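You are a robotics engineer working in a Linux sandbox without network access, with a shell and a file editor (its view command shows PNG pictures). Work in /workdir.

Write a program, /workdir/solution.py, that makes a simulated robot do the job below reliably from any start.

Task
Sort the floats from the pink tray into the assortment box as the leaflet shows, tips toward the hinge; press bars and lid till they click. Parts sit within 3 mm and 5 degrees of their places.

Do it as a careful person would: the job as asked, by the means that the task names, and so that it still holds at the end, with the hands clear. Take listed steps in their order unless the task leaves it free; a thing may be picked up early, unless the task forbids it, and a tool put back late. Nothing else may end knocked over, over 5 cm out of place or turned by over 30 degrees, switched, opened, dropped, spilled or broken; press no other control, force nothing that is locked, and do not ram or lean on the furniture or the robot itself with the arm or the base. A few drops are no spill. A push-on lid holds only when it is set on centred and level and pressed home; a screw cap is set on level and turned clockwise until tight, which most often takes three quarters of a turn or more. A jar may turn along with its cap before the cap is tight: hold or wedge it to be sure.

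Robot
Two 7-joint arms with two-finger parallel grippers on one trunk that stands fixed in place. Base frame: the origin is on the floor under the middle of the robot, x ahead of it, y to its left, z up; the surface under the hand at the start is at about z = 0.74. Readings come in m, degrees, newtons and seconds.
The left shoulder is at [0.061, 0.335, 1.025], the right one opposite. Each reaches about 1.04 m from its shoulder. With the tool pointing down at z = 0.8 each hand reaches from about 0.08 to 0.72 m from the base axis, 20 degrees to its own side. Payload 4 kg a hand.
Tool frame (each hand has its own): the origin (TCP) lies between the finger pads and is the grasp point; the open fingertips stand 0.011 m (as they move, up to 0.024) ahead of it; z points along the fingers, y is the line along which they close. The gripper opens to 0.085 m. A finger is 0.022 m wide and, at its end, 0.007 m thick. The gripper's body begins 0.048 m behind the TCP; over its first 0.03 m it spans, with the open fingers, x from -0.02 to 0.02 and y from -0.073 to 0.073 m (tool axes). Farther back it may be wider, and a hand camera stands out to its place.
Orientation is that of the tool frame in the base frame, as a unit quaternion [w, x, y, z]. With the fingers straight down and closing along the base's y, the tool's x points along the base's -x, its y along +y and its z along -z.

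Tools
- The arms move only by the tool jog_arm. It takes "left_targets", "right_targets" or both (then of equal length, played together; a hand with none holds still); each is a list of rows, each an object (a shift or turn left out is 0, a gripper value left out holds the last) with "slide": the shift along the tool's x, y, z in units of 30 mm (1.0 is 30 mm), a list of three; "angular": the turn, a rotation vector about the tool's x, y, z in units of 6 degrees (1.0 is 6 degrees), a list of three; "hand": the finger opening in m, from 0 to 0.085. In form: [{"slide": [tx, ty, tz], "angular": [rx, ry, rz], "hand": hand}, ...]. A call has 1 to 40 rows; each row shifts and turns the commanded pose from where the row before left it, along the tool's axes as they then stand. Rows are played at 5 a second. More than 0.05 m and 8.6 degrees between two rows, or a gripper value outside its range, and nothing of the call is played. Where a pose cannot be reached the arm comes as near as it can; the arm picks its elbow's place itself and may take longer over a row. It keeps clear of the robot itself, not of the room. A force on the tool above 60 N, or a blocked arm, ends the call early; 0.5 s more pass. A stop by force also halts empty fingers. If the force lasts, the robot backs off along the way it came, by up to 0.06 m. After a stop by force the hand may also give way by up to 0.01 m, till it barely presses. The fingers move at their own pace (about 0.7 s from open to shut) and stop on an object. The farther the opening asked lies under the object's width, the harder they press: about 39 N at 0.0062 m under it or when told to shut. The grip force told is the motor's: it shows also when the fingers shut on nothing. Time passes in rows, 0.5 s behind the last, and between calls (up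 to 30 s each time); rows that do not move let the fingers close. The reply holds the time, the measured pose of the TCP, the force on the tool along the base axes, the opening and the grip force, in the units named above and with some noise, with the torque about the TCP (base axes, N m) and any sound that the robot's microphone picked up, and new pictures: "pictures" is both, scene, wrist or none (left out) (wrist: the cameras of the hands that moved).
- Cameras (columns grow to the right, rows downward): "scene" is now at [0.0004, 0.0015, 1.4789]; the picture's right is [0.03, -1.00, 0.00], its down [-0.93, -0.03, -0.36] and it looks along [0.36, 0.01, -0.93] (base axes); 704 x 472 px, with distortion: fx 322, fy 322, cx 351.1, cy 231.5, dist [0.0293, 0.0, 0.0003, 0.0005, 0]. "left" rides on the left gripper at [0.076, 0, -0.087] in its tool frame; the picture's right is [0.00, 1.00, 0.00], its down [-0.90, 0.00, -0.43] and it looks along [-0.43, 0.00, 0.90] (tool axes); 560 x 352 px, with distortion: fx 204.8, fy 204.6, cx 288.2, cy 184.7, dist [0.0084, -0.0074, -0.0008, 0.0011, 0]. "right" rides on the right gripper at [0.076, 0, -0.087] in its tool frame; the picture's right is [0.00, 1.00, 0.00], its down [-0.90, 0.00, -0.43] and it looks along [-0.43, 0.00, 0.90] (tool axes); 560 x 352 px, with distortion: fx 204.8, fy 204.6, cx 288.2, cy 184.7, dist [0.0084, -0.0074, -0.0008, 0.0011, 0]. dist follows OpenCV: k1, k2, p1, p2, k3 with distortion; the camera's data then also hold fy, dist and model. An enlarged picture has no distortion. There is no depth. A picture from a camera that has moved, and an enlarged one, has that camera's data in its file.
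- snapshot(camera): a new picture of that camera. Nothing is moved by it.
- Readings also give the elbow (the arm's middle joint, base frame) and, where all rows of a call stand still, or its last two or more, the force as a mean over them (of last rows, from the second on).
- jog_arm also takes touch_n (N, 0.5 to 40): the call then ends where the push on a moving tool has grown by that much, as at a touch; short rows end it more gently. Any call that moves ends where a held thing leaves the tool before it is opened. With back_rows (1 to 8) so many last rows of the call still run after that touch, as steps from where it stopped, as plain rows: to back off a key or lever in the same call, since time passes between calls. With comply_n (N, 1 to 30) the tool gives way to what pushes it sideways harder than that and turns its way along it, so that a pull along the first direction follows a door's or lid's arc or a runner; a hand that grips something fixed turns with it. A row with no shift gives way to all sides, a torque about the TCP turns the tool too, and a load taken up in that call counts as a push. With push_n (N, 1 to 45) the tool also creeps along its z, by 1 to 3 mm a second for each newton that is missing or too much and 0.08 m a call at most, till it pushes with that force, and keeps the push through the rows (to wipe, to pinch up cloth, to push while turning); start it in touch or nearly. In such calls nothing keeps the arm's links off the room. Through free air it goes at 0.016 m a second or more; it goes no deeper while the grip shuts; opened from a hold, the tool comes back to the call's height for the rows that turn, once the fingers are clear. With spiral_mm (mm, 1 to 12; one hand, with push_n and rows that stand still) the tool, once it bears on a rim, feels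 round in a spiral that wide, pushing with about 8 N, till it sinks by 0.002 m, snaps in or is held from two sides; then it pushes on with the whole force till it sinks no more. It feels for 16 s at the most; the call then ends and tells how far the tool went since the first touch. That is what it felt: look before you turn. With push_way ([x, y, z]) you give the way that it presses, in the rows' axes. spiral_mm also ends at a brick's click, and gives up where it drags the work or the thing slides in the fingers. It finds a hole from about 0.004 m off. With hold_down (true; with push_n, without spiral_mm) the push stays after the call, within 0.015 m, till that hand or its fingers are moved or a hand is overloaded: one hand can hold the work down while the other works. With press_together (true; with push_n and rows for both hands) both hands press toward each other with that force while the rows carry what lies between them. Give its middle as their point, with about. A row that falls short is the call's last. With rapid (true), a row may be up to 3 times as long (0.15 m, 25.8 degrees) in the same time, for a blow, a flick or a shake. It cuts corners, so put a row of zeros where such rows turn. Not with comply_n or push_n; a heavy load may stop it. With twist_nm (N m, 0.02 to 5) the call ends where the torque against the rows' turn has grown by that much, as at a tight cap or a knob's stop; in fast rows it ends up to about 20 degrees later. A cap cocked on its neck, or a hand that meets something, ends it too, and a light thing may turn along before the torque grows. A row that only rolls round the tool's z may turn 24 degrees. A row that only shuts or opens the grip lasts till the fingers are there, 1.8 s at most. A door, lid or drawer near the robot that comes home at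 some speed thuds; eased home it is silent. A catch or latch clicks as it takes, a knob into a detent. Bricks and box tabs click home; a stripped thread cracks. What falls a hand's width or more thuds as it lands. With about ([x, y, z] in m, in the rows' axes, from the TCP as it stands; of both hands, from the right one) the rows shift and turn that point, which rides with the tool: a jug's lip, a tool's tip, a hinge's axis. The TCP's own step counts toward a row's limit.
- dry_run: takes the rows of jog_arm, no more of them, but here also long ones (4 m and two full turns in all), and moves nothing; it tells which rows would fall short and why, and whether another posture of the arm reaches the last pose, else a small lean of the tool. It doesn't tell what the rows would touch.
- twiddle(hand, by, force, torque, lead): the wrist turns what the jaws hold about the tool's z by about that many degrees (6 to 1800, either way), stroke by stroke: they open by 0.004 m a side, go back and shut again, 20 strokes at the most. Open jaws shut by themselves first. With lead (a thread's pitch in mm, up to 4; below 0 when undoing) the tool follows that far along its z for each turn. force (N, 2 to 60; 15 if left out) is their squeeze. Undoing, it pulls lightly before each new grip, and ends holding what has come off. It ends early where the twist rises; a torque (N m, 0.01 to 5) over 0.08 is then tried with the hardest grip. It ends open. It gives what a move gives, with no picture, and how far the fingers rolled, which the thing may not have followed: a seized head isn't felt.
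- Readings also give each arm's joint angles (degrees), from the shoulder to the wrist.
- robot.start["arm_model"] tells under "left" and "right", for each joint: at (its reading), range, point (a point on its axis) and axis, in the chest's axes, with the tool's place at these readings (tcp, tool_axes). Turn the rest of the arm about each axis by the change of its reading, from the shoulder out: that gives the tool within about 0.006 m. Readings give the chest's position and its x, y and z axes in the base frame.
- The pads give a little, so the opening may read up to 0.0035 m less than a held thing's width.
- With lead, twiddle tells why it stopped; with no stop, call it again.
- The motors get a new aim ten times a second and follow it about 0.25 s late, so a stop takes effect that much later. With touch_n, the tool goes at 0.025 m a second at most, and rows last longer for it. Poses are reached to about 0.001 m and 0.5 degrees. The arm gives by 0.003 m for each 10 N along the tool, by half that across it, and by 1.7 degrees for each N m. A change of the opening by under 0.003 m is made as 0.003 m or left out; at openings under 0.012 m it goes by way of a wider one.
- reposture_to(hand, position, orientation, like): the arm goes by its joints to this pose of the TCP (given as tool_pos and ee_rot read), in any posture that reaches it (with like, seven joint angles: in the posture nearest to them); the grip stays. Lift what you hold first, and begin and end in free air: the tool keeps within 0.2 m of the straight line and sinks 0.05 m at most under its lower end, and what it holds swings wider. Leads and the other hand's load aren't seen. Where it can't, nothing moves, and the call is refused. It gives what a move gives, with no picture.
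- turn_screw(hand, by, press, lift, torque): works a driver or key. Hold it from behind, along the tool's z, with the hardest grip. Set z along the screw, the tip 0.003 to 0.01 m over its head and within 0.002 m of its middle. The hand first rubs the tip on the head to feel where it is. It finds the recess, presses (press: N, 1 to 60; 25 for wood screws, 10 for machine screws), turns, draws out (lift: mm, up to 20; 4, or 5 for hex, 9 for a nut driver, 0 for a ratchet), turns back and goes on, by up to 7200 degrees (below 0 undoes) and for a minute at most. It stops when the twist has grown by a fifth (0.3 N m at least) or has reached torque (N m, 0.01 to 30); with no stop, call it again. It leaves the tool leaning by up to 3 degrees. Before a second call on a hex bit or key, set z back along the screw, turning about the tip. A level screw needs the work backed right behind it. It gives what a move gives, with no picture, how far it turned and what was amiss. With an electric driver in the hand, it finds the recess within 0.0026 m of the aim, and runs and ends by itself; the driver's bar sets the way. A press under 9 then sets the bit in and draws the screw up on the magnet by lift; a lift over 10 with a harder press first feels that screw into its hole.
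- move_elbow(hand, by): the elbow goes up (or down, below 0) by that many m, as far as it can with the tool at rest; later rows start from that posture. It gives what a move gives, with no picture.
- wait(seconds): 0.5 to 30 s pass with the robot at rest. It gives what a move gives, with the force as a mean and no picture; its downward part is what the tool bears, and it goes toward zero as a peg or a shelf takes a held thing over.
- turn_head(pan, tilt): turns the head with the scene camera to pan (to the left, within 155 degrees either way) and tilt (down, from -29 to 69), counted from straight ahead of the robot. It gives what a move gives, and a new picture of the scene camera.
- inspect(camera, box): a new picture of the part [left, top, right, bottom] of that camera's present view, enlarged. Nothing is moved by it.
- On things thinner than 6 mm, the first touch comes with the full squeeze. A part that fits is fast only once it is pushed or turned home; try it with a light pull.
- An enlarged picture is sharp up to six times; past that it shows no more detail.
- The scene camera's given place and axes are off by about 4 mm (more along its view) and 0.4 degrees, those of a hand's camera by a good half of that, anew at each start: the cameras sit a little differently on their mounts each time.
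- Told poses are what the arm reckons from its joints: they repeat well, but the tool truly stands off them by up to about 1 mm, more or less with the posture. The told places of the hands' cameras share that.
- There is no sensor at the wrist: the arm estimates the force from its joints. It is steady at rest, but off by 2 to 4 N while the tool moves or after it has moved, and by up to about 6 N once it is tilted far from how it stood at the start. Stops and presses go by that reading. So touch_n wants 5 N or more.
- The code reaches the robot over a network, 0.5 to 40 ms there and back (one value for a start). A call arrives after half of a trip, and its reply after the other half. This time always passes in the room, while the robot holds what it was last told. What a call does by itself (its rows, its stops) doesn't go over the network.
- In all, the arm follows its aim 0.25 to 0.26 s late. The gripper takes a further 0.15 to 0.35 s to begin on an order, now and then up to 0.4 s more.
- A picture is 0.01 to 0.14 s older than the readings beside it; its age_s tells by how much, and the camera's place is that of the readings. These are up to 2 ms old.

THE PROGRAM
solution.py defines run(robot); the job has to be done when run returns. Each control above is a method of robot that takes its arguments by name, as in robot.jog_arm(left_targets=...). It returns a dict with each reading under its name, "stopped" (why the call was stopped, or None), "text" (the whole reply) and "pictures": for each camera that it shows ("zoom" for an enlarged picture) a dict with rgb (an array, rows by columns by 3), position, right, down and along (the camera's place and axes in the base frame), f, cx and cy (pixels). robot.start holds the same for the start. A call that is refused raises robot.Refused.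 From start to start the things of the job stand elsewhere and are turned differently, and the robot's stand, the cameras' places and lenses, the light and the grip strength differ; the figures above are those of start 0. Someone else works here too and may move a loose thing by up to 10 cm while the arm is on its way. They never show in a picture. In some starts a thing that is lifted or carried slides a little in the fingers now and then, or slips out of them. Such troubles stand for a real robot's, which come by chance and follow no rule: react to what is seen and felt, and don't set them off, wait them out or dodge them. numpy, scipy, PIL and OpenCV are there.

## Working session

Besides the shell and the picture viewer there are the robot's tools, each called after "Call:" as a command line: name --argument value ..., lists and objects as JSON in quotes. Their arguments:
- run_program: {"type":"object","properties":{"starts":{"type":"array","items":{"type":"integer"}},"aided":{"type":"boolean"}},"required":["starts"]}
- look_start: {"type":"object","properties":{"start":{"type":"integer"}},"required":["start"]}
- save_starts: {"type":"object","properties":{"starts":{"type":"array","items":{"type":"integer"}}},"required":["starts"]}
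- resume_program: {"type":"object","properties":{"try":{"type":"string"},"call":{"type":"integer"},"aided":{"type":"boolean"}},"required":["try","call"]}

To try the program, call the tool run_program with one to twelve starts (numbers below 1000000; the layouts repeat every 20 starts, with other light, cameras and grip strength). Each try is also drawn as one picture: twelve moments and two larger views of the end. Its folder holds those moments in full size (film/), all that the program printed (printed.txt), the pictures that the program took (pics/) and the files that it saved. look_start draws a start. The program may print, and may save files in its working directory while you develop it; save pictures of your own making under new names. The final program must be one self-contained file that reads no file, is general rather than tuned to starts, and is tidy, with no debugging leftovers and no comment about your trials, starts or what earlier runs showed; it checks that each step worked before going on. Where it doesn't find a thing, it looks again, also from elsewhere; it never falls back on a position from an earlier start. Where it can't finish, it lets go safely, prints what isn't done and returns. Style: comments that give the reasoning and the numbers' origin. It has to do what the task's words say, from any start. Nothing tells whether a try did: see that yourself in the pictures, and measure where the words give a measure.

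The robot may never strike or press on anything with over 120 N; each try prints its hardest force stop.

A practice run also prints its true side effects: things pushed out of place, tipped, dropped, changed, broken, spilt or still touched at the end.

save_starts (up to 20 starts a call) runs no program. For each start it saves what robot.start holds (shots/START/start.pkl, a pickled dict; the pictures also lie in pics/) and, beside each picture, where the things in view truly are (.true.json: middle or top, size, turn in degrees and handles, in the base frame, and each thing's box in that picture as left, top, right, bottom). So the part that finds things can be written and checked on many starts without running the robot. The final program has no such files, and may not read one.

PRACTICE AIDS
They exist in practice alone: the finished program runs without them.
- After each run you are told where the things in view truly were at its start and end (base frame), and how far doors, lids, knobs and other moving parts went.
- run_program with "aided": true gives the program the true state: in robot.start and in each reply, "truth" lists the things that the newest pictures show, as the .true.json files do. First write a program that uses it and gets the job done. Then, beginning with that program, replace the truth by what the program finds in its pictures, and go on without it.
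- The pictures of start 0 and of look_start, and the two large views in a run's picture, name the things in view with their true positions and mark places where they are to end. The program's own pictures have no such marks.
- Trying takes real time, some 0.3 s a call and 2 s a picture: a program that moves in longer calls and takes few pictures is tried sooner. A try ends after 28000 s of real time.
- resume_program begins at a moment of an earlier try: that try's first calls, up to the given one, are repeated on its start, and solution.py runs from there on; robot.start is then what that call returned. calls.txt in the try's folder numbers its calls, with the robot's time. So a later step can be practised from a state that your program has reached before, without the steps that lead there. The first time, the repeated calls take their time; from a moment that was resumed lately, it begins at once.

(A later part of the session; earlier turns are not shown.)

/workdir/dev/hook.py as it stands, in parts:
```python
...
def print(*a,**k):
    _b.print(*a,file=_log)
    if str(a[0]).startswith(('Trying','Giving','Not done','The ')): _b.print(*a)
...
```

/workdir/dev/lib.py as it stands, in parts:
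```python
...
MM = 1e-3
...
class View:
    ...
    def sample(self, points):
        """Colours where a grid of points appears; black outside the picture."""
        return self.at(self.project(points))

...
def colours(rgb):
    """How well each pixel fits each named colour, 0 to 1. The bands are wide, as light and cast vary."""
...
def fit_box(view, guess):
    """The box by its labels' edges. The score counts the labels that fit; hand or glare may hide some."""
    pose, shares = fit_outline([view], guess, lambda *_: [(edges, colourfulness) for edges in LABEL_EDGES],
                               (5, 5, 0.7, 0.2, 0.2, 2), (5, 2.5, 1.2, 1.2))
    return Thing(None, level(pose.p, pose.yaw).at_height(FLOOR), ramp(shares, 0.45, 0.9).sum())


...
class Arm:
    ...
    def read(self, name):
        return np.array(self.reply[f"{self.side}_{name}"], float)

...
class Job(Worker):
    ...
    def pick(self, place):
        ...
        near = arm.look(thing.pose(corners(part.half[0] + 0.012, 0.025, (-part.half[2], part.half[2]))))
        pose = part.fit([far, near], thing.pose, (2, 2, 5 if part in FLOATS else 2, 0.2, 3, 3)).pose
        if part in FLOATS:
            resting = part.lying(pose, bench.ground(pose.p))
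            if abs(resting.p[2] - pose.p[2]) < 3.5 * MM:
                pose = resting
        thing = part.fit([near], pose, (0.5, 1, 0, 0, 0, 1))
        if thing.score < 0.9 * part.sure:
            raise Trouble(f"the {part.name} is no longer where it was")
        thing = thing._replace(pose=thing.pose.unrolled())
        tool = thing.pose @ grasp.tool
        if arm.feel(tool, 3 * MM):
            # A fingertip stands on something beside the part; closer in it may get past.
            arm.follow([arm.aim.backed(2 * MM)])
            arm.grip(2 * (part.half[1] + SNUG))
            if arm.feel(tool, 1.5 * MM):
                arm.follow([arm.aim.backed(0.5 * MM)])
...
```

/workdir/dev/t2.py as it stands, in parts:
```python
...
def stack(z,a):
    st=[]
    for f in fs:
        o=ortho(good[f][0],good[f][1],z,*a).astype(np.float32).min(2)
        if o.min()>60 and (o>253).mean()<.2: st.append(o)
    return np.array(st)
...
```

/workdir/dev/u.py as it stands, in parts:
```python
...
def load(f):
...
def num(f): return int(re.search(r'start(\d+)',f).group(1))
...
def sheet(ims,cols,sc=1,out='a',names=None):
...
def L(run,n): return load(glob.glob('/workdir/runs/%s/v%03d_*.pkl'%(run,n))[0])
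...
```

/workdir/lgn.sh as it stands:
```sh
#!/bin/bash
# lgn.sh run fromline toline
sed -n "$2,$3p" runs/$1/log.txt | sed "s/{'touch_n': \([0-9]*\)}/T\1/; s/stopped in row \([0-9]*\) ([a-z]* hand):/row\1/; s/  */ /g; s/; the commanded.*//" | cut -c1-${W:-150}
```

View /workdir/pics/a.png

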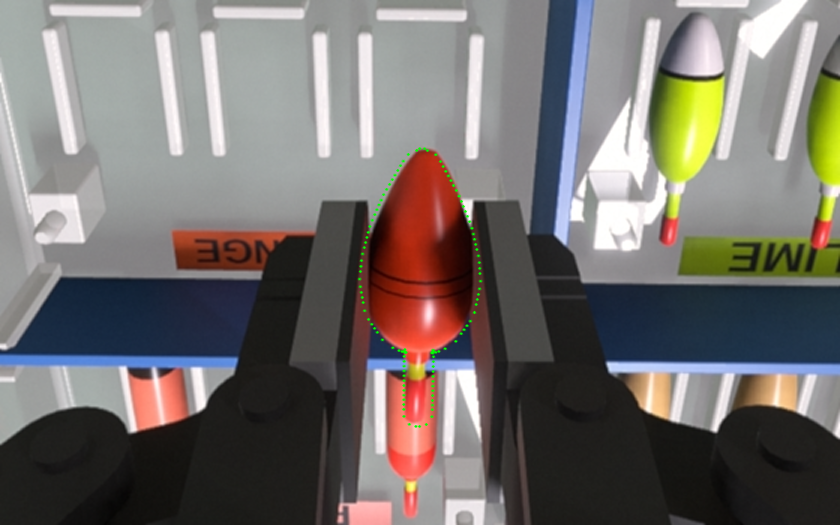

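```bash
cd /workdir && ./lgn.sh 023_start6 745 851 | grep -v "seen -" | cut -c1-135
```

```text
 fit pick keeper bar (487.2 -245.1 754.5|-0.8 -0.6 0.0) 1.00 d (-0.1 0.2 0.5|0.1 0.0 -0.1) err [-31.8 187.9 8.5] 32
 fit pick keeper bar (487.1 -245.1 754.5|-0.8 -0.6 -0.1) 1.00 d (-0.0 0.0 0.0|-0.0 -0.0 -0.1) err [-31.9 187.9 8.5] 32
 jog#450 r 12 T6 t749 [ 487.1 -244.5 777.6] y-0 w24.0 g0 F [-2.4 -1.4 1.4] j [20 39 13 3] 
 jog#451 r 1 t750 [ 487.9 -244.4 777.7] y-0 w12.0 g43 F [-1.9 -0.7 1.2] j [20 39 13 3] 
 jog#452 r 1 t751 [ 487.9 -244.4 777.7] y-0 w12.0 g43 F [-2. -0.8 1.3] j [20 39 13 3] 
 jog#453 r 5 t752 [ 487.3 -245. 813.3] y-0 w12.0 g43 F [-0.8 -0.3 -1.5] j [21 34 14 1] 
 - insert 14 keeper bar #453 real 1021
 jog#454 r 1 t753 [ 487.2 -245.2 819. ] y-0 w12.0 g43 F [-1.3 -0.8 -0.6] j [21 34 14 1] 
 jog#455 r 11 t756 [394.2 79.1 819.6] y-8 w12.0 g43 F [-0.5 -0.9 0. ] j [ 61 43 19 -44] 
 jog#456 r 2 t757 [394.3 78.8 819.7] y-8 w12.0 g43 F [-0.4 -0.8 0.1] j [ 61 43 19 -44] 
 jog#457 r 2 t758 [393. 79. 818.2] y-8 w12.0 g43 F [-0.9 -0.8 0.7] j [ 62 43 19 -44] 
 view v081_insert
 fit_box box (443.2 13.6 742.8|0.0 0.0 -7.4) 0.00 err [ 2.2 -8.4 -14.2] -0
 jog#459 r 15 t761 [447.8 60.2 872.3] y-98 w12.0 g43 F [-1.1 0.3 0.7] j [ 68 46 44 -118] 
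 view v082_view_box
 fit_box box (440.2 14.0 742.8|0.0 0.0 -7.1) 0.00 err [ -0.8 -8. -14.2] -0
 fit_box box (441.2 22.2 742.8|0.0 0.0 -7.0) 3.47 err [ 0.2 0.2 -14.2] -0
 fit_box box (463.8 12.0 742.8|0.0 0.0 1.9) 0.00 err [ 22.8 -10. -14.2] 9
 fit_box box (438.8 8.2 742.8|0.0 0.0 7.4) 0.00 err [ -2.2 -13.8 -14.2] 14
 elbow [57.0, 42.0, 21.3, 80.0, -16.1, 60.7, -131.0] [0.4477, 0.0592, 0.8731] 763.0
 jog#462 r 15 t767 [392.5 90.1 818.3] y-8 w12.0 g43 F [ 0.8 -0.7 2.5] j [ 49 43 -3 -61] 
 view v083_measure_load
 load (-1.1 -0.0 23.4|179.7 0.1 0.2) change (-0.1 0.0 -0.2|-0.0 0.2 -0.2)
 jog#464 r 1 t768 [392.6 90.2 818.5] y-7 w12.0 g43 F [ 0.6 -0.8 2.3] j [ 49 43 -3 -61] 
 jog#465 r 6 T6 t769 [392.5 90.3 797.6] y-7 w12.0 g42 F [-0.3 -0.9 2. ] j [ 49 45 -3 -61] 
 jog#466 r 2 t770 [392.5 90.2 797.5] y-7 w12.0 g43 F [-0.1 -0.9 2.2] j [ 49 45 -3 -61] 
 jog#467 r 2 t771 [392.2 89.6 797.5] y-7 w12.0 g43 F [-0.3 -0.8 1.2] j [ 49 45 -3 -61] 
 jog#468 r 9 T6 t774 [392. 89.8 787.8] y-7 w12.0 g43 F [-0.4 -0.9 2.5] j [ 49 46 -3 -61] row9 touch 
 jog#469 r 1 t775 [392. 89.8 787.8] y-7 w15.6 g0 F [-0.4 -1.1 1.8] j [ 49 46 -3 -61] 
 jog#470 r 5 t776 [391.9 89.3 822.2] y-7 w15.6 g0 F [-2.5 0.1 -1. ] j [ 49 43 -3 -61] 
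 jog#471 r 3 t778 [390.7 90. 809.9] y-8 w0.0 g34 F [-1.8 -0.9 2.7] j [ 49 44 -3 -61] 
 jog#472 r 12 T6 t780 [391.1 90.3 793.9] y-8 w0.0 g35 F [-2. -0.5 3. ] j [ 49 46 -3 -61] row12 touch 
 jog#473 r 6 {'push_n': 15} t782 [391.1 90.6 793.5] y-8 w0.0 g33 F [-2.7 -1.6 14.1] j [ 49 46 -3 -61] 
 jog#474 r 6 {'push_n': 28} t784 [391.2 90.9 792.5] y-8 w0.0 g33 F [-6.8 -6.5 28.4] j [ 49 46 -3 -61] snap
 jog#475 r 6 t786 [390.4 90.1 807.5] y-8 w0.0 g35 F [-2. -0.6 -1.2] j [ 49 44 -3 -61] 
 jog#476 r 2 t787 [391.4 90.3 824.5] y-7 w0.0 g35 F [-0.7 -0.4 1.3] j [ 49 43 -3 -61] 
 press True 0.7
 - check_box 14 keeper bar #476 real 1069
 jog#477 r 14 t790 [390. 79.5 873.1] y-97 w0.0 g35 F [-1.8 0.5 0.4] j [ 63 39 21 -135] 
 view v084_view_box
 fit_box box (441.6 22.8 742.8|0.0 0.0 -7.0) 2.26 err [ -0.4 0.8 -14.2] -0
 chk wooden float (9.8 1.2 0.0|0.0 0.0 -4.7) 0.56 true (12.0 1.6 -1.1|-0.1 4.0 -3.0)
 chk wooden float (5.9 1.2 0.0|-0.0 0.0 2.1) 0.64 true (6.8 1.7 -0.7|0.1 4.0 2.0)
 chk wooden float (12.6 1.0 0.0|-0.0 0.0 1.1) 0.62 true (12.6 1.2 -1.1|0.0 4.0 0.0)
 chk lime float (2.5 0.2 0.0|-0.0 0.0 -0.6) 0.82 true (2.5 0.4 -0.1|0.0 4.0 0.0)
 chk lime float (9.8 2.0 0.0|0.0 0.0 7.6) 0.35 true (12.3 1.3 -0.8|-0.1 4.0 -2.0)
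 chk lime float (7.5 0.0 0.0|-0.0 0.0 -4.2) 0.22 true (17.0 1.7 -1.1|0.1 4.0 3.0)
 seen + lime float (347.8 -7.2 750.1|3.0 -3.2 82.3) 0.82 err [-0.2 0.8 0.1] -1
 seen + lime float (410.2 -0.8 750.2|3.2 -3.0 86.0) 0.74 err [0.2 0.2 0.2] 0
 seen + lime float (379.5 -0.4 750.1|2.7 -3.5 80.9) 0.74 err [0.5 1.6 0.1] -0
 seen + pink float (488.3 7.0 749.2|0.0 0.0 -14.3) 0.65 err [ 15.3 -50. 0.2] 84
 seen + wooden float (388.1 74.0 750.3|2.9 -3.3 85.0) 0.64 err [ 0.1 -0. 0.3] 0
 seen + wooden float (358.2 83.8 750.5|2.7 -3.4 78.0) 0.60 err [0.2 0.8 0.5] -2
 seen + keeper bar* (397.1 100.7 745.2|-0.1 -33.6 170.2) 0.69 err [-121.9 533.7 -0.8] 26
== install 2 wooden float #478 real 1079
 - check_box 2 wooden float #478 real 1079
 jog#479 r 3 t795 [390. 79.4 873. ] y-97 w0.0 g35 F [-1.8 0.5 0.5] j [ 63 39 21 -135] 
 view v085_view_box
 fit_box box (441.6 22.7 742.8|0.0 0.0 -7.0) 2.54 err [ -0.4 0.7 -14.2] -0
 chk wooden float (9.7 1.3 0.0|-0.0 -0.0 -5.0) 0.55 true (12.0 1.6 -1.1|-0.1 4.0 -3.0)
 seen + lime float (347.8 -7.3 750.1|3.0 -3.2 82.3) 0.82 err [-0.2 0.7 0.1] -1
 seen + lime float (379.5 -0.6 750.1|2.7 -3.4 80.0) 0.74 err [0.5 1.4 0.1] -1
 seen + lime float (410.2 -0.9 750.2|3.2 -3.0 86.1) 0.74 err [0.2 0.1 0.2] 0
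 seen + pink float (488.3 7.0 749.2|0.0 0.0 -14.2) 0.65 err [ 15.3 -50. 0.2] 84
 seen + wooden float (388.1 73.9 750.3|2.9 -3.3 85.0) 0.63 err [ 0.1 -0.1 0.3] 0
 seen + wooden float (358.2 83.8 750.5|2.7 -3.4 78.1) 0.60 err [0.2 0.8 0.5] -2
 seen + keeper bar* (394.6 96.3 751.8|-7.3 -9.3 170.8) 0.73 err [-124.4 529.3 5.8] 23
 jog#481 r 31 t805 [ 401.4 -549.4 1064.5] y120 w0.0 g34 F [-1.6 0.7 0.8] j [-24 13 10 155] 
 jog#482 r 2 t806 [ 401.4 -549.6 1064.5] y120 w0.0 g34 F [-1.6 0.7 0.6] j [-24 13 10 155] 
 jog#483 r 2 t807 [ 400.4 -549.6 1060.2] y120 w0.0 g34 F [-1.4 -1.6 0.9] j [-24 13 10 155] 
 jog#484 l 17 t811 [356.2 83. 883.8] y-12 w20.4 g0 F [ 0. 0.8 -0.7] j [ 51 22 16 -17] 
 jog#485 l 2 t812 [356.2 83.1 884. ] y-12 w20.4 g0 F [ 0.1 0.7 -0.7] j [ 51 22 16 -17] 
 jog#486 l 2 t813 [357.3 83.9 880.5] y-12 w20.4 g0 F [-0.4 -1.9 0.2] j [ 51 23 16 -17] 
 view v086_peer
 seen + wooden float (358.1 82.4 750.6|2.7 -3.3 76.9) 0.76 err [ 0.1 -0.6 0.6] -3
 seen + wooden float (388.1 73.4 750.5|2.9 -3.3 84.7) 0.76 err [ 0.1 -0.6 0.5] -0
 grasp ('(3.9 2.1 20.3|0.3 -175.8 9.2)', 27, True, np.float64(40.7))
 jog#488 l 15 t817 [352.9 84.8 806.1] y-103 w27.6 g0 F [ 1. -0.5 -1.2] j [37 29 -5 49] 
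 view v087_pick
 fit pick wooden float (358.5 82.5 751.9|-0.6 0.7 79.3) 0.66 d (0.2 -0.3 1.2|0.0 4.8 2.3) err [ 0.5 -0.5 1.9] -1
 fit pick wooden float (358.8 82.6 750.2|2.8 -3.4 79.8) 0.54 d (0.2 -0.3 0.0|-0.0 0.0 0.5) err [ 0.8 -0.4 0.2] -0
 jog#490 l 12 T6 t819 [354. 84.4 794.1] y-102 w27.6 g0 F [-2.2 0.4 -0.6] j [38 31 -4 48] row6 touch 
 jog#491 l 1 t820 [354. 84.9 795.5] y-102 w27.6 g0 F [-1.1 -0.3 0.2] j [38 31 -4 48] 
 jog#492 l 1 t821 [354.1 84.9 795.6] y-102 w18.3 g0 F [-0.9 -0.3 0.2] j [38 31 -4 48] 
 jog#493 l 18 T6 t822 [354.2 84.9 794.1] y-102 w18.3 g0 F [-0.8 -1.5 0.1] j [39 31 -3 47] row5 touch 
 jog#494 l 1 t823 [354.1 84.9 794.2] y-102 w18.3 g0 F [-0.7 -1.7 -0.7] j [39 31 -3 47] 
 jog#495 l 1 t824 [354.1 85. 794.2] y-102 w12.3 g0 F [-1.5 -1.3 -1.4] j [39 31 -3 47] 
 jog#496 l 1 t825 [354.1 84.9 794.2] y-102 w12.3 g0 F [-1.7 -1.5 -1.5] j [39 31 -3 47] 
 jog#497 l 1 t826 [354.1 84.9 794.2] y-102 w16.5 g0 F [-1.5 -1.5 -1.4] j [39 31 -3 47] 
 jog#498 l 5 t828 [350.4 86. 829.5] y-102 w16.5 g0 F [-0.6 -1.4 -3.5] j [37 26 -5 48] 
Trying again: the wooden float is not between the fingers.
```

```bash
cd /workdir; grep -n "== install 1[4-7]\|Trying\|== install 2 " runs/023_start4/log.txt | head; a=$(grep -n "== install 14" runs/023_start4/log.txt | head -1 | cut -d: -f1); ./lgn.sh 023_start4 $((a+14)) $((a+160)) | grep -v "seen -\|view v" | cut -c1-125 | awk '!/ r 2 t| l 2 t/' | head -110
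```

```text
103:== install 2 wooden float #59 real 168
768:== install 14 keeper bar #424 real 912
786:Trying again: the keeper bar is not between the fingers.
787:== install 14 keeper bar #435 real 932
871:== install 2 wooden float #465 real 1010
1056:Trying again: the wooden float does not go down into its place.
1057:== install 2 wooden float #548 real 1254
1110:Trying again: the left arm was stopped: stopped in row 1 (left hand): the held thing left the tool; the commanded pose is now the measured one.
1111:== install 2 wooden float #568 real 1309
1146:Trying again: the left arm was stopped: stopped in row 5 (left hand): the held thing left the tool; the commanded pose is now the measured one.
 jog#433 r 5 t710 [ 586.9 -244.5 813.2] y0 w12.0 g29 F [-2.2 2.4 -1. ] j [17 44 13 0] 
 - insert 14 keeper bar #433 real 929
 jog#434 r 3 t711 [ 586.8 -244.3 877.1] y0 w12.0 g29 F [-1.3 2.4 -0.3] j [17 39 14 0] 
 jog#435 r 17 t712 [ 574.8 -153.4 876.6] y-27 w0.0 g23 F [-2.1 0.4 1.4] j [ 31 41 22 -32] row4 the held thing left the tool
Trying again: the keeper bar is not between the fingers.
== install 14 keeper bar #435 real 932
 - check_box 14 keeper bar #435 real 932
 jog#436 r 30 t719 [536.5 67.3 873.5] y177 w0.0 g23 F [-0.9 1.7 -0.2] j [ 28 53 -27 124] 
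 fit_box box (483.1 13.0 742.8|-0.0 -0.0 -93.0) 4.00 err [ 0.1 -0. -14.2] -0
 chk wooden float (2.5 0.8 -0.0|-0.0 0.0 -2.0) 0.54 true (2.1 -0.0 -0.4|0.0 4.0 0.0)
 chk wooden float (1.9 0.8 0.0|0.0 -0.0 1.8) 0.53 true (1.7 0.9 -0.3|0.0 4.0 0.0)
 chk wooden float (0.9 0.1 -0.0|0.0 0.0 0.5) 0.59 true (1.4 -0.1 -0.3|0.0 4.0 1.0)
 chk lime float (0.8 0.9 0.0|-0.0 -0.0 -0.9) 0.81 true (0.0 0.6 0.1|0.0 4.0 1.0)
 chk lime float (0.9 0.5 0.0|-0.0 -0.0 -0.4) 0.82 true (0.7 -0.4 0.0|0.0 4.0 1.0)
 chk lime float (0.5 0.0 0.0|-0.0 0.0 0.2) 0.90 true (0.4 -0.5 0.1|0.0 4.0 1.0)
 jog#438 r 27 t729 [ 427. -302.2 880.7] y-4 w0.0 g23 F [-3.5 1.9 -0.9] j [17 21 17 1] 
 seen + keeper bar (424.2 -299.8 753.9|-0.6 -1.0 86.0) 1.00 err [ 0.2 0.2 -0.1] -0
 grasp ('(0.0 0.0 23.3|180.0 0.0 0.0)', 24, True, 0.0)
 jog#440 r 15 t732 [ 423.9 -299.8 811.3] y86 w23.9 g0 F [-1.8 1.8 0.6] j [ 0 29 -6 74] 
 fit pick keeper bar (424.1 -299.9 753.9|-0.7 -0.8 86.0) 1.00 d (-0.1 0.0 -0.0|0.0 0.2 0.1) err [ 0.1 0.1 -0.1] 0
 fit pick keeper bar (424.1 -299.9 753.9|-0.7 -0.8 86.0) 1.00 d (-0.1 0.0 0.0|0.0 0.0 -0.0) err [ 0.1 0.1 -0.1] 0
 jog#442 r 12 T6 t736 [ 424.5 -299.6 776.3] y86 w23.9 g0 F [-3.2 0.4 -0.1] j [ 0 34 -5 73] 
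 jog#443 r 1 t737 [ 424.5 -299.6 776.3] y86 w12.0 g29 F [-3.1 0.3 -0.3] j [ 0 34 -5 73] 
 jog#444 r 1 t737 [ 424.5 -299.6 776.3] y86 w12.0 g29 F [-3.3 0.5 -0.2] j [ 0 34 -5 73] 
 jog#445 r 5 t739 [ 424.3 -299.8 811.8] y86 w12.0 g28 F [-2.1 1.2 -0.3] j [-1 29 -7 74] 
 - insert 14 keeper bar #445 real 961
 jog#446 r 1 t740 [ 424.5 -299.6 818.7] y86 w12.0 g29 F [-0.9 0.9 -1. ] j [-1 28 -7 74] 
 jog#447 r 26 t745 [546.4 67.9 818.9] y-93 w12.0 g29 F [-1.9 0.5 -0.9] j [ 56 59 41 -111] 
 fit_box box (483.6 12.5 742.8|-0.0 -0.0 -93.1) 1.19 err [ 0.6 -0.5 -14.2] -0
 load (-0.7 0.0 22.7|180.0 -0.0 0.3) change (-0.3 -0.0 -0.3|0.0 0.2 0.0)
 jog#450 r 1 t746 [547.6 67. 819.3] y-93 w12.0 g29 F [-1.1 0.9 -1. ] j [ 56 59 41 -111] 
 jog#451 r 6 T6 t748 [547.5 67.2 797.9] y-93 w12.0 g29 F [-1.7 0.1 1.4] j [ 56 61 40 -110] 
 jog#452 r 10 T6 t751 [547.7 67.1 786.1] y-93 w12.0 g28 F [-2.2 1.2 4.6] j [ 56 61 40 -110] 
 jog#453 r 1 t752 [547.2 67.1 783.6] y-93 w16.1 g0 F [ 1.2 1.4 -0.3] j [ 56 61 40 -110] 
 jog#454 r 5 t753 [547.2 66.9 819.3] y-93 w16.1 g0 F [-2.1 1.9 -1.5] j [ 56 59 40 -111] 
 elbow [47.3, 55.7, 19.0, 60.8, -17.1, 66.0, -122.2] [0.5477, 0.0669, 0.8215] 756.6
 jog#458 r 3 t758 [547.3 67.2 809.8] y-93 w0.0 g22 F [-4.2 1.6 1.5] j [ 47 56 18 -122] 
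 jog#459 r 12 T6 t761 [547.8 68. 793.7] y-93 w0.0 g19 F [-3.4 -0.1 0.5] j [ 47 57 18 -121] row12 touch 
 jog#460 r 6 {'push_n': 15} t762 [548.3 68.5 793.3] y-93 w0.0 g19 F [-5.9 -2.5 15.3] j [ 47 57 18 -121] 
 jog#461 r 6 {'push_n': 28} t764 [549.3 69.5 792.4] y-93 w0.0 g19 F [-9.6 -3.5 27.8] j [ 47 57 18 -121] snap
 jog#462 r 6 t766 [547.4 67.8 802.3] y-93 w0.0 g24 F [-2.5 0.6 -0.2] j [ 47 56 18 -121] 
 press True 0.6
 - check_box 14 keeper bar #463 real 999
 jog#464 r 38 t775 [536.7 67.4 874.1] y177 w0.0 g23 F [-1.6 1.9 -0.2] j [ 23 56 -40 118] 
 fit_box box (484.5 13.8 742.8|-0.0 -0.0 -93.1) 3.00 err [ 0.5 -0.2 -14.2] -0
 chk wooden float (1.9 0.8 0.0|0.0 0.0 2.0) 0.43 true (1.6 1.0 -0.3|0.0 4.0 0.1)
 chk wooden float (0.7 -0.0 0.0|0.0 -0.0 0.8) 0.47 true (1.4 -0.1 -0.3|0.0 4.0 1.1)
 chk lime float (0.6 0.6 0.0|-0.0 0.0 -1.0) 0.81 true (0.9 -0.4 0.0|0.0 4.0 1.1)
 chk lime float (0.9 0.2 0.0|-0.0 0.0 -0.4) 0.82 true (0.6 -0.5 0.0|0.0 4.0 1.1)
 chk lime float (0.5 -0.2 0.0|0.0 -0.0 0.5) 0.90 true (0.3 -0.6 0.1|0.0 4.0 1.1)
 seen + keeper bar* (554.9 65.4 750.3|-4.1 -1.0 86.2) 0.72 err [ 5.9 -3.6 -12.7] -1
== install 2 wooden float #465 real 1010
 - check_box 2 wooden float #465 real 1010
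 elbow [32.2, 51.9, -17.6, 59.3, 14.6, 70.5, 128.9] [0.5367, 0.0677, 0.8744] 780.3
 jog#467 r 3 t782 [537.4 68.7 873.9] y177 w0.0 g23 F [-3.2 2.2 -0.6] j [ 32 52 -17 128] 
 fit_box box (484.3 13.9 742.8|-0.0 -0.0 -93.0) 3.00 err [ 0.3 -0.1 -14.2] 0
 chk wooden float (2.8 0.6 0.0|0.0 -0.0 -2.6) 0.43 true (2.2 -0.0 -0.4|-0.0 4.0 -0.0)
 chk lime float (0.8 0.7 -0.0|-0.0 -0.0 -1.1) 0.82 true (1.1 -0.3 0.0|0.0 4.0 1.0)
 chk lime float (1.0 0.4 -0.0|0.0 -0.0 -0.3) 0.83 true (0.8 -0.4 0.0|0.0 4.0 1.0)
 chk lime float (0.5 0.0 0.0|-0.0 0.0 0.4) 0.90 true (0.4 -0.5 0.1|0.0 4.0 1.0)
 - clear_tray #468 real 1020
 jog#469 r 19 t790 [ 401.2 -551. 1060.1] y120 w0.0 g23 F [-0.9 1.1 0.2] j [-28 13 5 154] 
 jog#471 l 31 t797 [ 537.8 312.2 1009.6] y90 w20.3 g0 F [2. 3.6 0.4] j [ 18 25 25 -82] 
 tray (538.0 313.0 755.0|0.0 0.0 0.0)
 jog#473 l 30 t804 [ 400.5 550.1 1061.1] y-120 w20.3 g0 F [-0.6 1.7 1.2] j [-35 13 -3 152] 
 seen + pink float (324.7 85.4 749.2|0.0 0.0 100.1) 0.59 err [-196.3 101.4 0.2] -76
```

```bash
cd /workdir && sed -n '787,1056p' runs/023_start4/log.txt | grep "view v\|seen +\| - \|grasp\|fit pick\|load" | cut -c1-130 | head -50; cd dev; ls ../runs/023_start4/v09* | head -3
```

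```text
 - check_box 14 keeper bar #435 real 932
  view v088_view_box
   seen - lime float (441.3 42.5 750.1|0.1 -4.0 -2.7) 0.90 err [0.3 0.5 0.1] -1
   seen - pink float (520.0 -16.3 749.2|0.0 0.0 -3.4) 0.87 err [-0.  -0.3  0.2] 1
   seen - pink float (518.6 -47.2 749.2|0.0 0.0 -2.8) 0.84 err [ 0.6 -0.2  0.2] 0
   seen - pink float (517.5 -79.6 749.2|0.0 0.0 -3.5) 0.84 err [ 0.5 -0.6  0.2] -1
   seen - lime float (443.3 73.8 750.1|0.1 -4.0 -3.4) 0.82 err [0.3 0.8 0.1] -1
   seen - lime float (444.8 105.2 750.1|0.1 -4.0 -3.9) 0.81 err [0.8 0.2 0.1] -2
   seen - orange float (437.6 -42.6 751.9|-0.5 -7.0 -4.6) 0.77 err [ 0.6  0.4 -0.1] -3
   seen - orange float (435.6 -74.5 751.9|-0.6 -7.0 -1.5) 0.76 err [ 0.6 -0.5 -0.1] 1
   seen - orange float (439.8 -12.2 751.9|-0.3 -7.0 -6.4) 0.76 err [-0.2 -0.2 -0.1] -2
   seen - wooden float (523.7 38.2 750.4|0.1 -4.0 -2.4) 0.60 err [-0.3  0.2  0.4] -0
   seen - wooden float (526.6 69.8 750.4|0.0 -4.0 -1.1) 0.54 err [ 0.6 -0.2  0.4] 2
   seen - wooden float (528.3 99.4 750.3|0.1 -4.0 -1.8) 0.54 err [ 0.3 -0.6  0.3] 1
   seen - orange float (472.3 -39.7 751.9|-5.1 -5.8 -85.1) 0.52 err [35.3  3.3 -0.1] -83
   seen - orange float (553.1 -44.9 751.3|-6.2 -5.2 -104.6) 0.50 err [116.1  -1.9  -0.7] 77
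   seen - long divider (483.2 13.2 757.0|0.2 0.2 -93.0) 0.94 err [0.2 0.2 1. ] -0
  view v089_peer
   seen + keeper bar (424.2 -299.8 753.9|-0.6 -1.0 86.0) 1.00 err [ 0.2  0.2 -0.1] -0
  grasp ('(0.0 0.0 23.3|180.0 0.0 0.0)', 24, True, 0.0)
  view v090_pick
  fit pick keeper bar (424.1 -299.9 753.9|-0.7 -0.8 86.0) 1.00 d (-0.1 0.0 -0.0|0.0 0.2 0.1) err [ 0.1  0.1 -0.1] 0
  fit pick keeper bar (424.1 -299.9 753.9|-0.7 -0.8 86.0) 1.00 d (-0.1 0.0 0.0|0.0 0.0 -0.0) err [ 0.1  0.1 -0.1] 0
 - insert  14 keeper bar #445 real 961
  view v091_insert
  view v092_measure_load
  load (-0.7 0.0 22.7|180.0 -0.0 0.3) change (-0.3 -0.0 -0.3|0.0 0.2 0.0)
 - check_box 14 keeper bar #463 real 999
  view v093_view_box
   seen - lime float (442.7 43.2 750.1|0.1 -4.0 -2.6) 0.90 err [0.7 0.2 0.1] -1
   seen - pink float (521.4 -15.6 749.2|0.0 0.0 -3.4) 0.86 err [0.4 0.4 0.2] 1
   seen - pink float (520.1 -46.6 749.2|0.0 0.0 -2.8) 0.84 err [0.1 0.4 0.2] 0
   seen - pink float (519.2 -79.1 749.2|0.0 0.0 -3.5) 0.83 err [ 1.2 -1.1  0.2] -0
   seen - lime float (444.8 74.5 750.1|0.1 -4.0 -3.4) 0.82 err [0.8 0.5 0.1] -1
   seen - lime float (446.2 105.9 750.1|0.1 -4.0 -4.1) 0.81 err [0.2 0.9 0.1] -2
   seen - orange float (437.1 -73.5 751.9|-0.6 -7.0 -2.1) 0.77 err [ 0.1 -0.5 -0.1] -0
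   seen - orange float (441.0 -11.1 751.9|-0.3 -7.0 -6.5) 0.76 err [ 0.  -0.1 -0.1] -3
   seen - orange float (439.0 -41.7 751.9|-0.5 -7.0 -4.6) 0.76 err [-0.  -0.7 -0.1] -3
   seen - pink float (472.4 -35.0 749.2|-0.0 -0.0 -94.4) 0.53 err [-47.6  12.    0.2] 89
   seen - orange float (554.6 -44.2 751.6|-6.1 -5.3 -104.9) 0.50 err [115.6  -3.2  -0.4] 77
   seen - wooden float (525.3 39.1 750.4|0.0 -4.0 -1.1) 0.47 err [0.3 0.1 0.4] 1
   seen - wooden float (527.8 70.7 750.4|0.0 -4.0 -1.0) 0.43 err [ 0.8 -0.3  0.4] 2
   seen - long divider (484.7 14.1 757.3|0.2 0.2 -93.0) 0.97 err [-0.3  0.1  1.3] 0
   seen + keeper bar* (554.9 65.4 750.3|-4.1 -1.0 86.2) 0.72 err [  5.9  -3.6 -12.7] -1
 - check_box 2 wooden float #465 real 1010
  view v094_view_box
   seen - lime float (442.4 43.4 750.1|0.1 -4.0 -2.5) 0.90 err [0.4 0.4 0.1] -1
   seen - pink float (521.3 -15.5 749.2|0.0 0.0 -4.1) 0.87 err [0.3 0.5 0.2] -0
   seen - pink float (518.8 -78.8 749.2|0.0 0.0 -3.6) 0.85 err [ 0.8 -0.8  0.2] -1
   seen - pink float (519.7 -46.4 749.2|0.0 0.0 -3.0) 0.84 err [-0.3  0.6  0.2] 0
../runs/023_start4/v090_pick.pkl
../runs/023_start4/v091_insert.pkl
../runs/023_start4/v092_measure_load.pkl
```

```bash
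cd /workdir/dev && cat > c5.py <<'E'
from u import *
import os
a=L('023_start4',88);b=L('023_start4',93)
ims=[a.rgb,b.rgb,colours(b.rgb)['tan']*255,colours(b.rgb)['red']*255]
for r in (16,23,5):
    t=open('/workdir/runs/023_start%d/log.txt'%r).read()
    i=t.rindex('no longer'); n=re.findall(r'view v(\d+)_',t[:i])[-2:]
    print(r,n); print('\n'.join(l[:140] for l in t[t.rindex('== install',0,i):i].split('\n') if 'keeper' in l or 'grasp' in l))
    ims+=[L('023_start%d'%r,int(k)).rgb for k in n]
sheet(ims,4,0.7)
E
python3 c5.py
```

```text
16 ['124', '125']
== install 17 keeper bar #615 real 1358
 - check_box 17 keeper bar #615 real 1358
   seen - keeper bar (401.8 96.7 759.2|0.8 -1.2 95.2) 1.00 err [-85.2  -6.3  -3.8] 0
   seen + keeper bar* (493.6 106.2 751.4|-3.9 0.6 93.9) 0.75 err [  6.6   3.2 -11.6] -1
   seen + keeper bar* (482.6 100.3 752.5|2.6 5.5 95.8) 0.71 err [ -4.4  -2.7 -10.5] 1
  grasp ('(-42.6 2.3 21.5|-0.9 167.8 -8.8)', 24, False, np.float64(43.3))
  fit pick keeper bar* (482.8 100.3 752.9|3.7 4.5 95.3) 0.51 d (-0.0 -0.1 0.4|-0.0 -1.4 -0.4) err [ -4.2  -2.7 -10.1] 0
  fit pick keeper bar* (483.2 99.9 752.8|3.6 4.5 95.0) 0.22 d (-0.4 -0.4 0.0|0.0 -0.0 -0.3) err [ -3.8  -3.1 -10.2] 0
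Trying again: the keeper bar is 
23 ['121', '122']
== install 17 keeper bar #604 real 1334
 - check_box 17 keeper bar #604 real 1334
   seen + keeper bar* (464.0 177.0 743.2|-16.7 -19.7 92.6) 0.69 err [ 11.   16.  -19.8] 0
   seen - keeper bar* (366.3 161.6 755.2|1.6 3.5 93.6) 0.81 err [-86.7   0.6  -7.8] -0
   seen - keeper bar* (461.8 44.2 761.8|-1.1 -1.7 93.6) 0.81 err [   8.8 -116.8   -1.2] -0
   seen + keeper bar* (455.4 47.4 751.3|3.4 5.7 93.9) 0.73 err [   2.4 -113.6  -11.7] 0
   seen + keeper bar* (458.2 30.4 755.1|3.4 1.1 93.1) 0.66 err [   5.2 -130.6   -7.9] -1
  grasp ('(38.0 0.0 22.0|180.0 0.0 0.0)', 24, True, np.float64(9.9))
  fit pick keeper bar* (461.0 32.3 762.4|2.0 2.4 93.6) 0.51 d (2.0 -2.5 7.4|-0.0 1.6 0.5) err [   8.  -128.7   -0.6] -0
  fit pick keeper bar* (461.1 31.8 762.4|2.0 2.4 93.6) 0.53 d (-0.5 -0.0 0.0|-0.0 -0.0 -0.0) err [   8.1 -129.2   -0.6] -0
Trying again: the keeper bar is 
5 ['125', '126']
== install 17 keeper bar #616 real 1418
 - check_box 17 keeper bar #616 real 1418
   seen - keeper bar (413.2 106.6 763.8|-0.2 1.1 89.1) 1.00 err [ 0.2 -0.4  0.8] 0
   seen - keeper bar* (504.7 107.8 753.3|-7.3 -1.4 87.6) 0.76 err [91.7  0.8 -9.7] -1
   seen - keeper bar* (501.4 -9.2 756.4|-2.5 -3.3 89.4) 0.70 err [  88.4 -116.2   -6.6] 0
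   seen - keeper bar* (410.6 105.7 757.3|-0.7 0.9 89.4) 0.71 err [-2.4 -1.3 -5.7] 0
   seen - keeper bar* (409.7 81.6 756.0|0.6 -0.4 88.8) 0.53 err [ -3.3 -25.4  -7. ] -0
   seen + keeper bar* (492.6 101.3 748.1|8.9 6.3 88.5) 0.75 err [ 79.6  -5.7 -14.9] -0
   seen - keeper bar* (489.2 122.6 742.4|16.2 16.8 88.2) 0.64 err [ 76.2  15.6 -20.6] 0
  grasp ('(-38.0 5.3 21.4|0.0 178.7 -21.9)', 24, False, np.float64(55.8))
  fit pick keeper bar* (492.4 101.3 747.6|8.2 7.0 88.8) 0.50 d (-0.0 0.1 -0.5|0.0 0.9 0.2) err [ 79.4  -5.7 -15.4] -0
  fit pick keeper bar* (492.2 101.2 747.6|8.3 7.0 89.1) 0.16 d (-0.1 0.1 0.0|-0.0 -0.0 0.3) err [ 79.2  -5.8 -15.4] 0
Trying again: the keeper bar is 
```

View /workdir/pics/a.png

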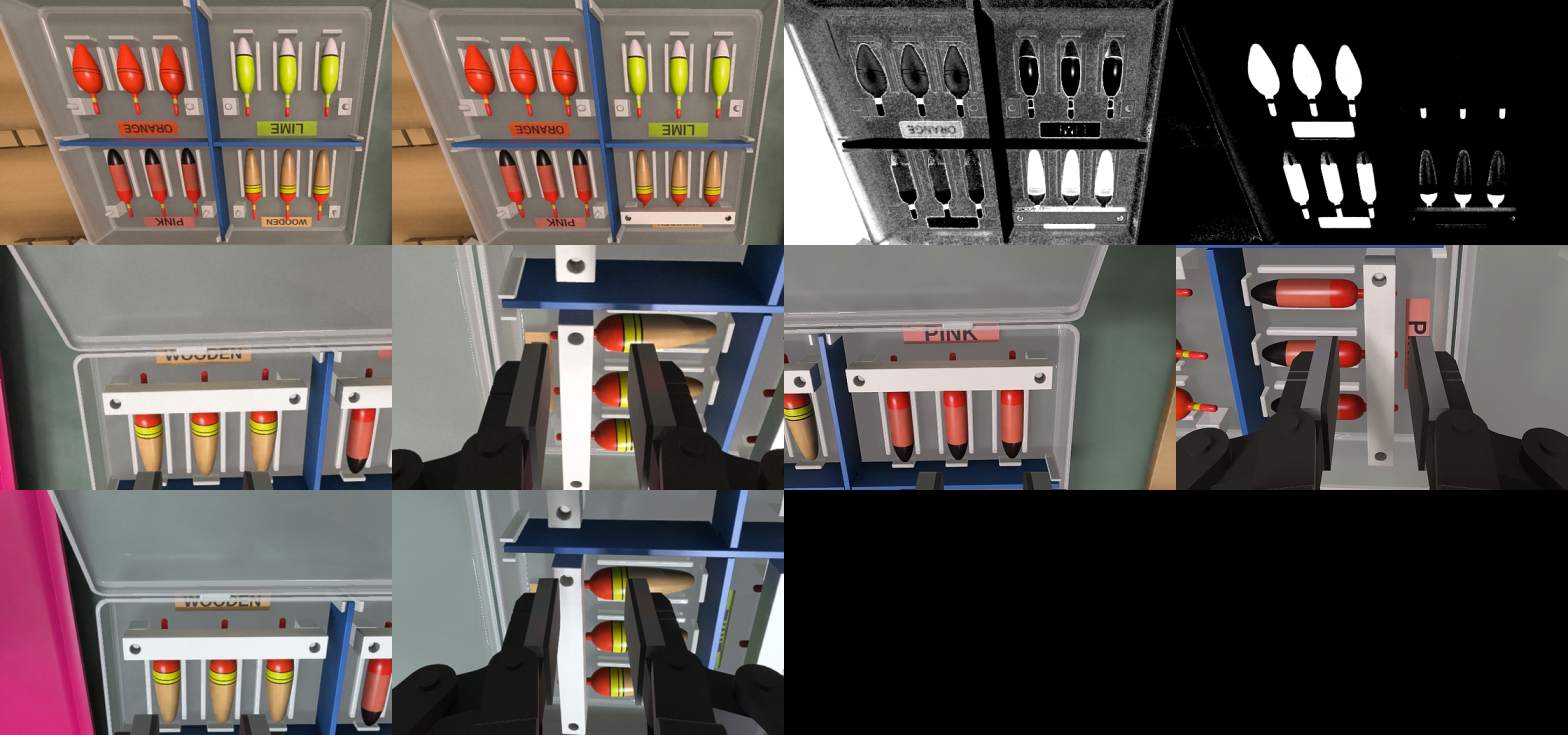

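```bash
cd /workdir && a=$(grep -n "== install 17" runs/023_start1/log.txt | head -1 | cut -d: -f1); grep -m3 -B1 -A0 "left the tool" runs/023_start1/log.txt | head -2 | cut -c1-150;  ./lgn.sh 023_start1 $a $((a+135)) | grep -v "seen -\|chk " | cut -c1-125 | awk '!/ r 2 t| l 2 t/' | head -75
```

```text
   jog#18 r 1  t28 [ 487.7 -147.2  786. ] y-179 w2.6 g37 F [-1.3  1.1  1.1] j [ 15  41 -11 146]  
   jog#19 r 5  t30 [ 488.2 -147.5  820.8] y-179 w0.0 g33 F [-1.7 -0.4 -2.9] j [ 14  38 -13 147] stopped in row 5 (right hand): the held thing left the
== install 17 keeper bar #703 real 1526
 elbow [40.3, 54.1, -6.3, 53.0, 5.5, 73.1, 142.2] [0.5305, 0.1049, 0.8726] 1134.9
 jog#705 r 20 t1140 [ 399.8 -550.5 1058.8] y120 w0.0 g34 F [0.7 0.2 0.4] j [-16 13 22 158] 
 view v142_scene
 view v143_scene
 view v144_scene
 seen + long divider* (503.7 40.0 736.5|-11.6 13.2 -78.6) 0.82 err [ 12.7 -0. -19.5] 2
 seen + keeper bar* (573.3 -19.9 749.2|-2.7 -4.7 99.2) 0.68 err [ 115.3 -114.9 -13.8] 1
 seen + keeper bar* (552.2 119.7 748.6|0.6 -1.6 99.8) 0.65 err [ 94.2 24.7 -14.4] 2
 seen + keeper bar (613.6 -354.8 750.8|3.2 -3.7 47.7) 0.96 err [ 155.6 -449.8 -12.2] -50
 jog#710 r 17 t1147 [573.6 -19.6 879. ] y9 w0.0 g34 F [-1.1 0.6 -0.6] j [45 49 31 -5] 
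 view v145_peer
 seen + keeper bar* (557.5 -23.1 755.0|3.7 2.5 97.4) 0.66 err [ 99.5 -118.1 -8. ] -1
 grasp ('(38.0 0.0 22.0|180.0 0.0 0.0)', 17, True, np.float64(16.7))
 elbow [42.6, 48.4, 24.9, 66.5, -19.9, 68.9, -8.9] [0.5734, -0.0208, 0.878] 1148.5
 jog#713 r 15 t1152 [557.9 14.1 812.2] y97 w16.8 g0 F [-0.4 -0.7 1.5] j [33 54 0 65] 
 view v146_pick
 fit pick keeper bar* (561.2 -20.5 763.1|2.7 3.3 97.9) 0.54 d (2.2 -3.4 8.3|-0.1 1.2 0.4) err [ 103.2 -115.5 0.1] -0
 fit pick keeper bar* (561.3 -21.2 763.1|2.7 3.3 97.9) 0.65 d (-0.7 -0.0 -0.0|-0.0 -0.0 -0.0) err [ 103.3 -116.2 0.1] -0
 jog#715 r 10 T6 t1155 [557.2 15.9 784.1] y98 w16.8 g0 F [ 0.3 0.1 -1.8] j [35 54 1 64] 
 jog#716 r 1 t1156 [557. 15.8 783.7] y98 w11.9 g42 F [-0.2 0. -1.3] j [35 54 1 64] 
 jog#717 r 1 t1156 [557. 15.8 783.7] y98 w11.9 g42 F [-0.3 0. -1.3] j [35 54 1 64] 
 jog#718 r 5 t1158 [557.2 15.9 819.1] y98 w11.9 g42 F [-0.1 -2.1 -5. ] j [36 52 3 64] 
 - hand_over #718 real 1557
 view v147_measure_load
 load (-25.3 0.0 21.0|179.9 -0.1 -0.3) change (11.9 -0.0 -0.4|0.0 -0.4 -0.1)
 jog#720 r 22 t1163 [ 567. -215.6 863.7] y0 w11.9 g42 F [-0.1 2.3 -2.1] j [-10 46 2 44] 
 jog#721 l 25 t1169 [ 541.2 -148.1 898.2] y0 w32.7 g0 F [-2.3 4.3 -0.8] j [27 46 -1 14] row25 the held thing left the tool
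Trying again: the left arm was stopped: row25 the held thing left the tool
== install 17 keeper bar #721 real 1608
 - hand_over #721 real 1608
 view v148_measure_load
 load (-21.0 0.1 21.0|179.9 -1.0 -0.5) change (4.3 -0.1 0.0|0.0 -0.1 0.6)
 jog#723 l 25 t1175 [ 397.6 549.4 1062.1] y-120 w32.3 g0 F [-1.3 2.1 -0.7] j [-28 13 5 154] 
 jog#726 r 3 t1178 [ 563.1 -216. 864. ] y-0 w0.0 g34 F [0.1 3.5 2.4] j [-10 46 2 43] 
Trying again: the keeper bar is not between the fingers.
== install 17 keeper bar #726 real 1656
 - check_box 17 keeper bar #726 real 1656
 jog#727 r 34 t1185 [549.6 -11.3 873.1] y-172 w0.0 g34 F [-1.1 -0.4 0.1] j [ 22 47 -20 143] 
 view v149_view_box
 fit_box box (487.5 40.2 742.8|0.0 0.0 -81.6) 0.00 err [-80.5 118.2 -30.2] 82
 jog#731 r 6 t1189 [547.8 -10. 992.9] y-172 w0.0 g34 F [-1. -1.2 -2.7] j [ 23 41 -22 145] 
 view v150_view_box
 fit_box box (491.0 40.7 742.8|0.0 0.0 -82.1) 0.00 err [-77. 118.7 -30.2] 82
 fit_box box (585.2 -61.5 742.8|-0.0 -0.0 -146.8) 0.00 err [ 17.2 16.5 -30.2] 17
 fit_box box (567.9 -83.4 742.8|-0.0 -0.0 -163.4) 0.81 err [ -0.1 -5.4 -30.2] 1
 fit_box box (584.5 -26.1 742.8|0.0 0.0 170.0) 0.00 err [ 16.5 51.9 -30.2] -26
 - find_box #732 real 1673
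 jog#733 r 17 t1193 [ 400. -551.2 1058.7] y120 w0.0 g34 F [-3.2 1.9 -3.1] j [-32 13 1 154] 
 view v151_scene
 view v152_scene
 view v153_scene
 fit_box box (585.5 -78.5 742.8|-0.0 -0.0 -162.4) 0.74 err [ 17.5 -0.5 -30.2] 2
 fit_box box (583.2 -49.2 742.8|-0.0 -0.0 -164.4) 0.00 err [ 15.2 28.8 -30.2] -0
 fit_box box (594.6 -20.8 742.8|0.0 0.0 170.7) 0.00 err [ 26.6 57.2 -30.2] -25
 fit_box box (585.5 -78.6 742.8|-0.0 -0.0 -162.5) 0.74 err [ 17.5 -0.6 -30.2] 1
 fit_box box (583.0 -48.6 742.8|-0.0 -0.0 -164.9) 0.04 err [ 15. 29.4 -30.2] -1
 fit_box box (595.4 -21.2 742.8|0.0 0.0 172.2) 0.00 err [ 27.4 56.8 -30.2] -24
 jog#740 l 18 t1201 [ 392.7 40.1 1039.5] y0 w32.3 g0 F [-1.2 1.3 -0.6] j [ 62 20 30 -31] 
 view v154_peer
 elbow [62.4, 20.0, 30.8, 85.3, -10.6, 77.9, -31.2] [0.3912, 0.0394, 1.0404] 1203.8
 jog#745 l 8 t1206 [ 610.8 40.7 1038.8] y0 w32.3 g0 F [-1.4 1.3 0.8] j [ 35 48 28 -19] 
 view v155_peer
 fit_box box (562.8 -85.0 742.8|-0.0 -0.0 -163.5) 0.22 err [ -5.2 -7. -30.2] 1
 fit_box box (565.0 -70.9 742.8|-0.0 -0.0 -149.6) 0.00 err [ -3. 7.1 -30.2] 14
 fit_box box (588.0 -78.6 742.8|-0.0 -0.0 -164.2) 0.04 err [ 20. -0.6 -30.2] -0
 jog#747 l 10 t1209 [ 390. 259.8 1040.2] y0 w32.3 g0 F [-0.7 2. 0.6] j [43 5 34 -7] 
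 view v156_peer
 elbow [43.3, 5.2, 34.9, 103.0, -3.2, 72.9, -7.8] [0.3902, 0.2597, 1.0402] 1209.7
 jog#750 l 8 t1212 [ 610.1 260.5 1039. ] y0 w32.3 g0 F [-1.5 1.1 0.3] j [23 37 34 5] 
 view v157_peer
 elbow [18.8, 35.9, 24.7, 59.2, -14.3, 87.8, 2.0] [0.61, 0.2606, 1.0392] 1213.1
 jog#753 l 10 t1216 [ 389.4 479.5 1040.7] y0 w32.3 g0 F [-2.3 0.5 -0.3] j [ 1 8 30 29] 
 view v158_peer
 elbow [1.8, 8.6, 30.9, 99.1, -4.6, 73.7, 29.9] [0.3895, 0.4793, 1.0409] 1216.6
```

```bash
cd /workdir/dev && cat > c6.py <<'E'
from u import *
def ch(c): return c/c.mean()
for r in sorted(glob.glob('/workdir/runs/023_*'),key=num):
    fs=sorted(glob.glob(r+'/v*_calibrate.pkl')); out=[]
    vb=sorted(glob.glob(r+'/v*_view_box.pkl'))
    for f,g in ((fs[0],vb[1]),(fs[-1],vb[0])):
        v=load(f); w=v.width/2
        pts=np.array([[(x*MM,s*w,z*MM) for x in range(-8,9) for z in range(-20,8)] for s in(1,-1)])
        c=v.sample(v.tool(pts)).mean(1)
        b=load(g); box=fit_box(b,b.box).pose
        x,y=np.meshgrid(np.arange(-110,110,1),np.arange(-80,80,1)); q=b.sample(box(np.stack([x,y,x*0+4],-1)*MM)).reshape(-1,3)
        q=q[(q.max(1)<245)&(q.min(1)>40)]
        hi=q[q.min(1)>np.percentile(q.min(1),95)]
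        out.append('pad %s %3.0f floor %s white %s'%(ch(c.mean(0))[[0,2]],c.mean(),np.median(q/q.mean(1)[:,None],0)[[0,2]],ch(hi.mean(0))[[0,2]]))
    print(num(r),' | '.join(out))
E
python3 c6.py
```

```text
1 pad [0.95 1.08]  57 floor [0.92 1.07] white [0.96 1.05] | pad [1.01 1.01]  43 floor [0.92 1.07] white [0.96 1.05]
4 pad [1.07 0.94]  36 floor [1.01 0.98] white [1.02 0.99] | pad [1.26 0.76]  33 floor [1.07 0.92] white [1.08 0.93]
5 pad [1.03 0.97]  52 floor [0.98 1.  ] white [1. 1.] | pad [1.07 0.92]  39 floor [0.95 1.02] white [0.97 1.02]
6 pad [1.08 0.95]  41 floor [0.99 1.  ] white [1.01 1.  ] | pad [1.12 0.87]  43 floor [0.98 0.99] white [1. 1.]
8 pad [1.01 0.99]  43 floor [0.96 1.01] white [0.99 1.01] | pad [1.05 0.95]  46 floor [0.94 1.03] white [0.97 1.02]
9 pad [1.05 0.95]  59 floor [0.99 0.97] white [1.01 0.98] | pad [1.12 0.87]  36 floor [0.99 0.98] white [1.01 0.99]
12 pad [1.06 0.96]  45 floor [0.99 0.99] white [1.01 0.99] | pad [1.1  0.89]  30 floor [0.97 1.  ] white [1.   1.01]
13 pad [1.04 0.99]  63 floor [0.99 1.  ] white [1.01 1.  ] | pad [1.02 0.98]  37 floor [0.91 1.07] white [0.94 1.06]
16 pad [1.08 0.94]  63 floor [1.03 0.96] white [1.04 0.97] | pad [1.15 0.85]  40 floor [1.01 0.97] white [1.02 0.98]
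17 pad [1.1  0.89]  40 floor [1.01 0.95] white [1.02 0.97] | pad [1.12 0.86]  43 floor [0.98 0.98] white [1.   0.99]
23 pad [1.05 0.96]  44 floor [0.99 0.99] white [1.01 1.  ] | pad [1.13 0.89]  33 floor [1.01 0.98] white [1.03 0.98]
30 pad [0.99 1.02]  45 floor [0.94 1.05] white [0.97 1.03] | pad [1.09 0.92]  43 floor [0.96 1.03] white [0.99 1.02]
```

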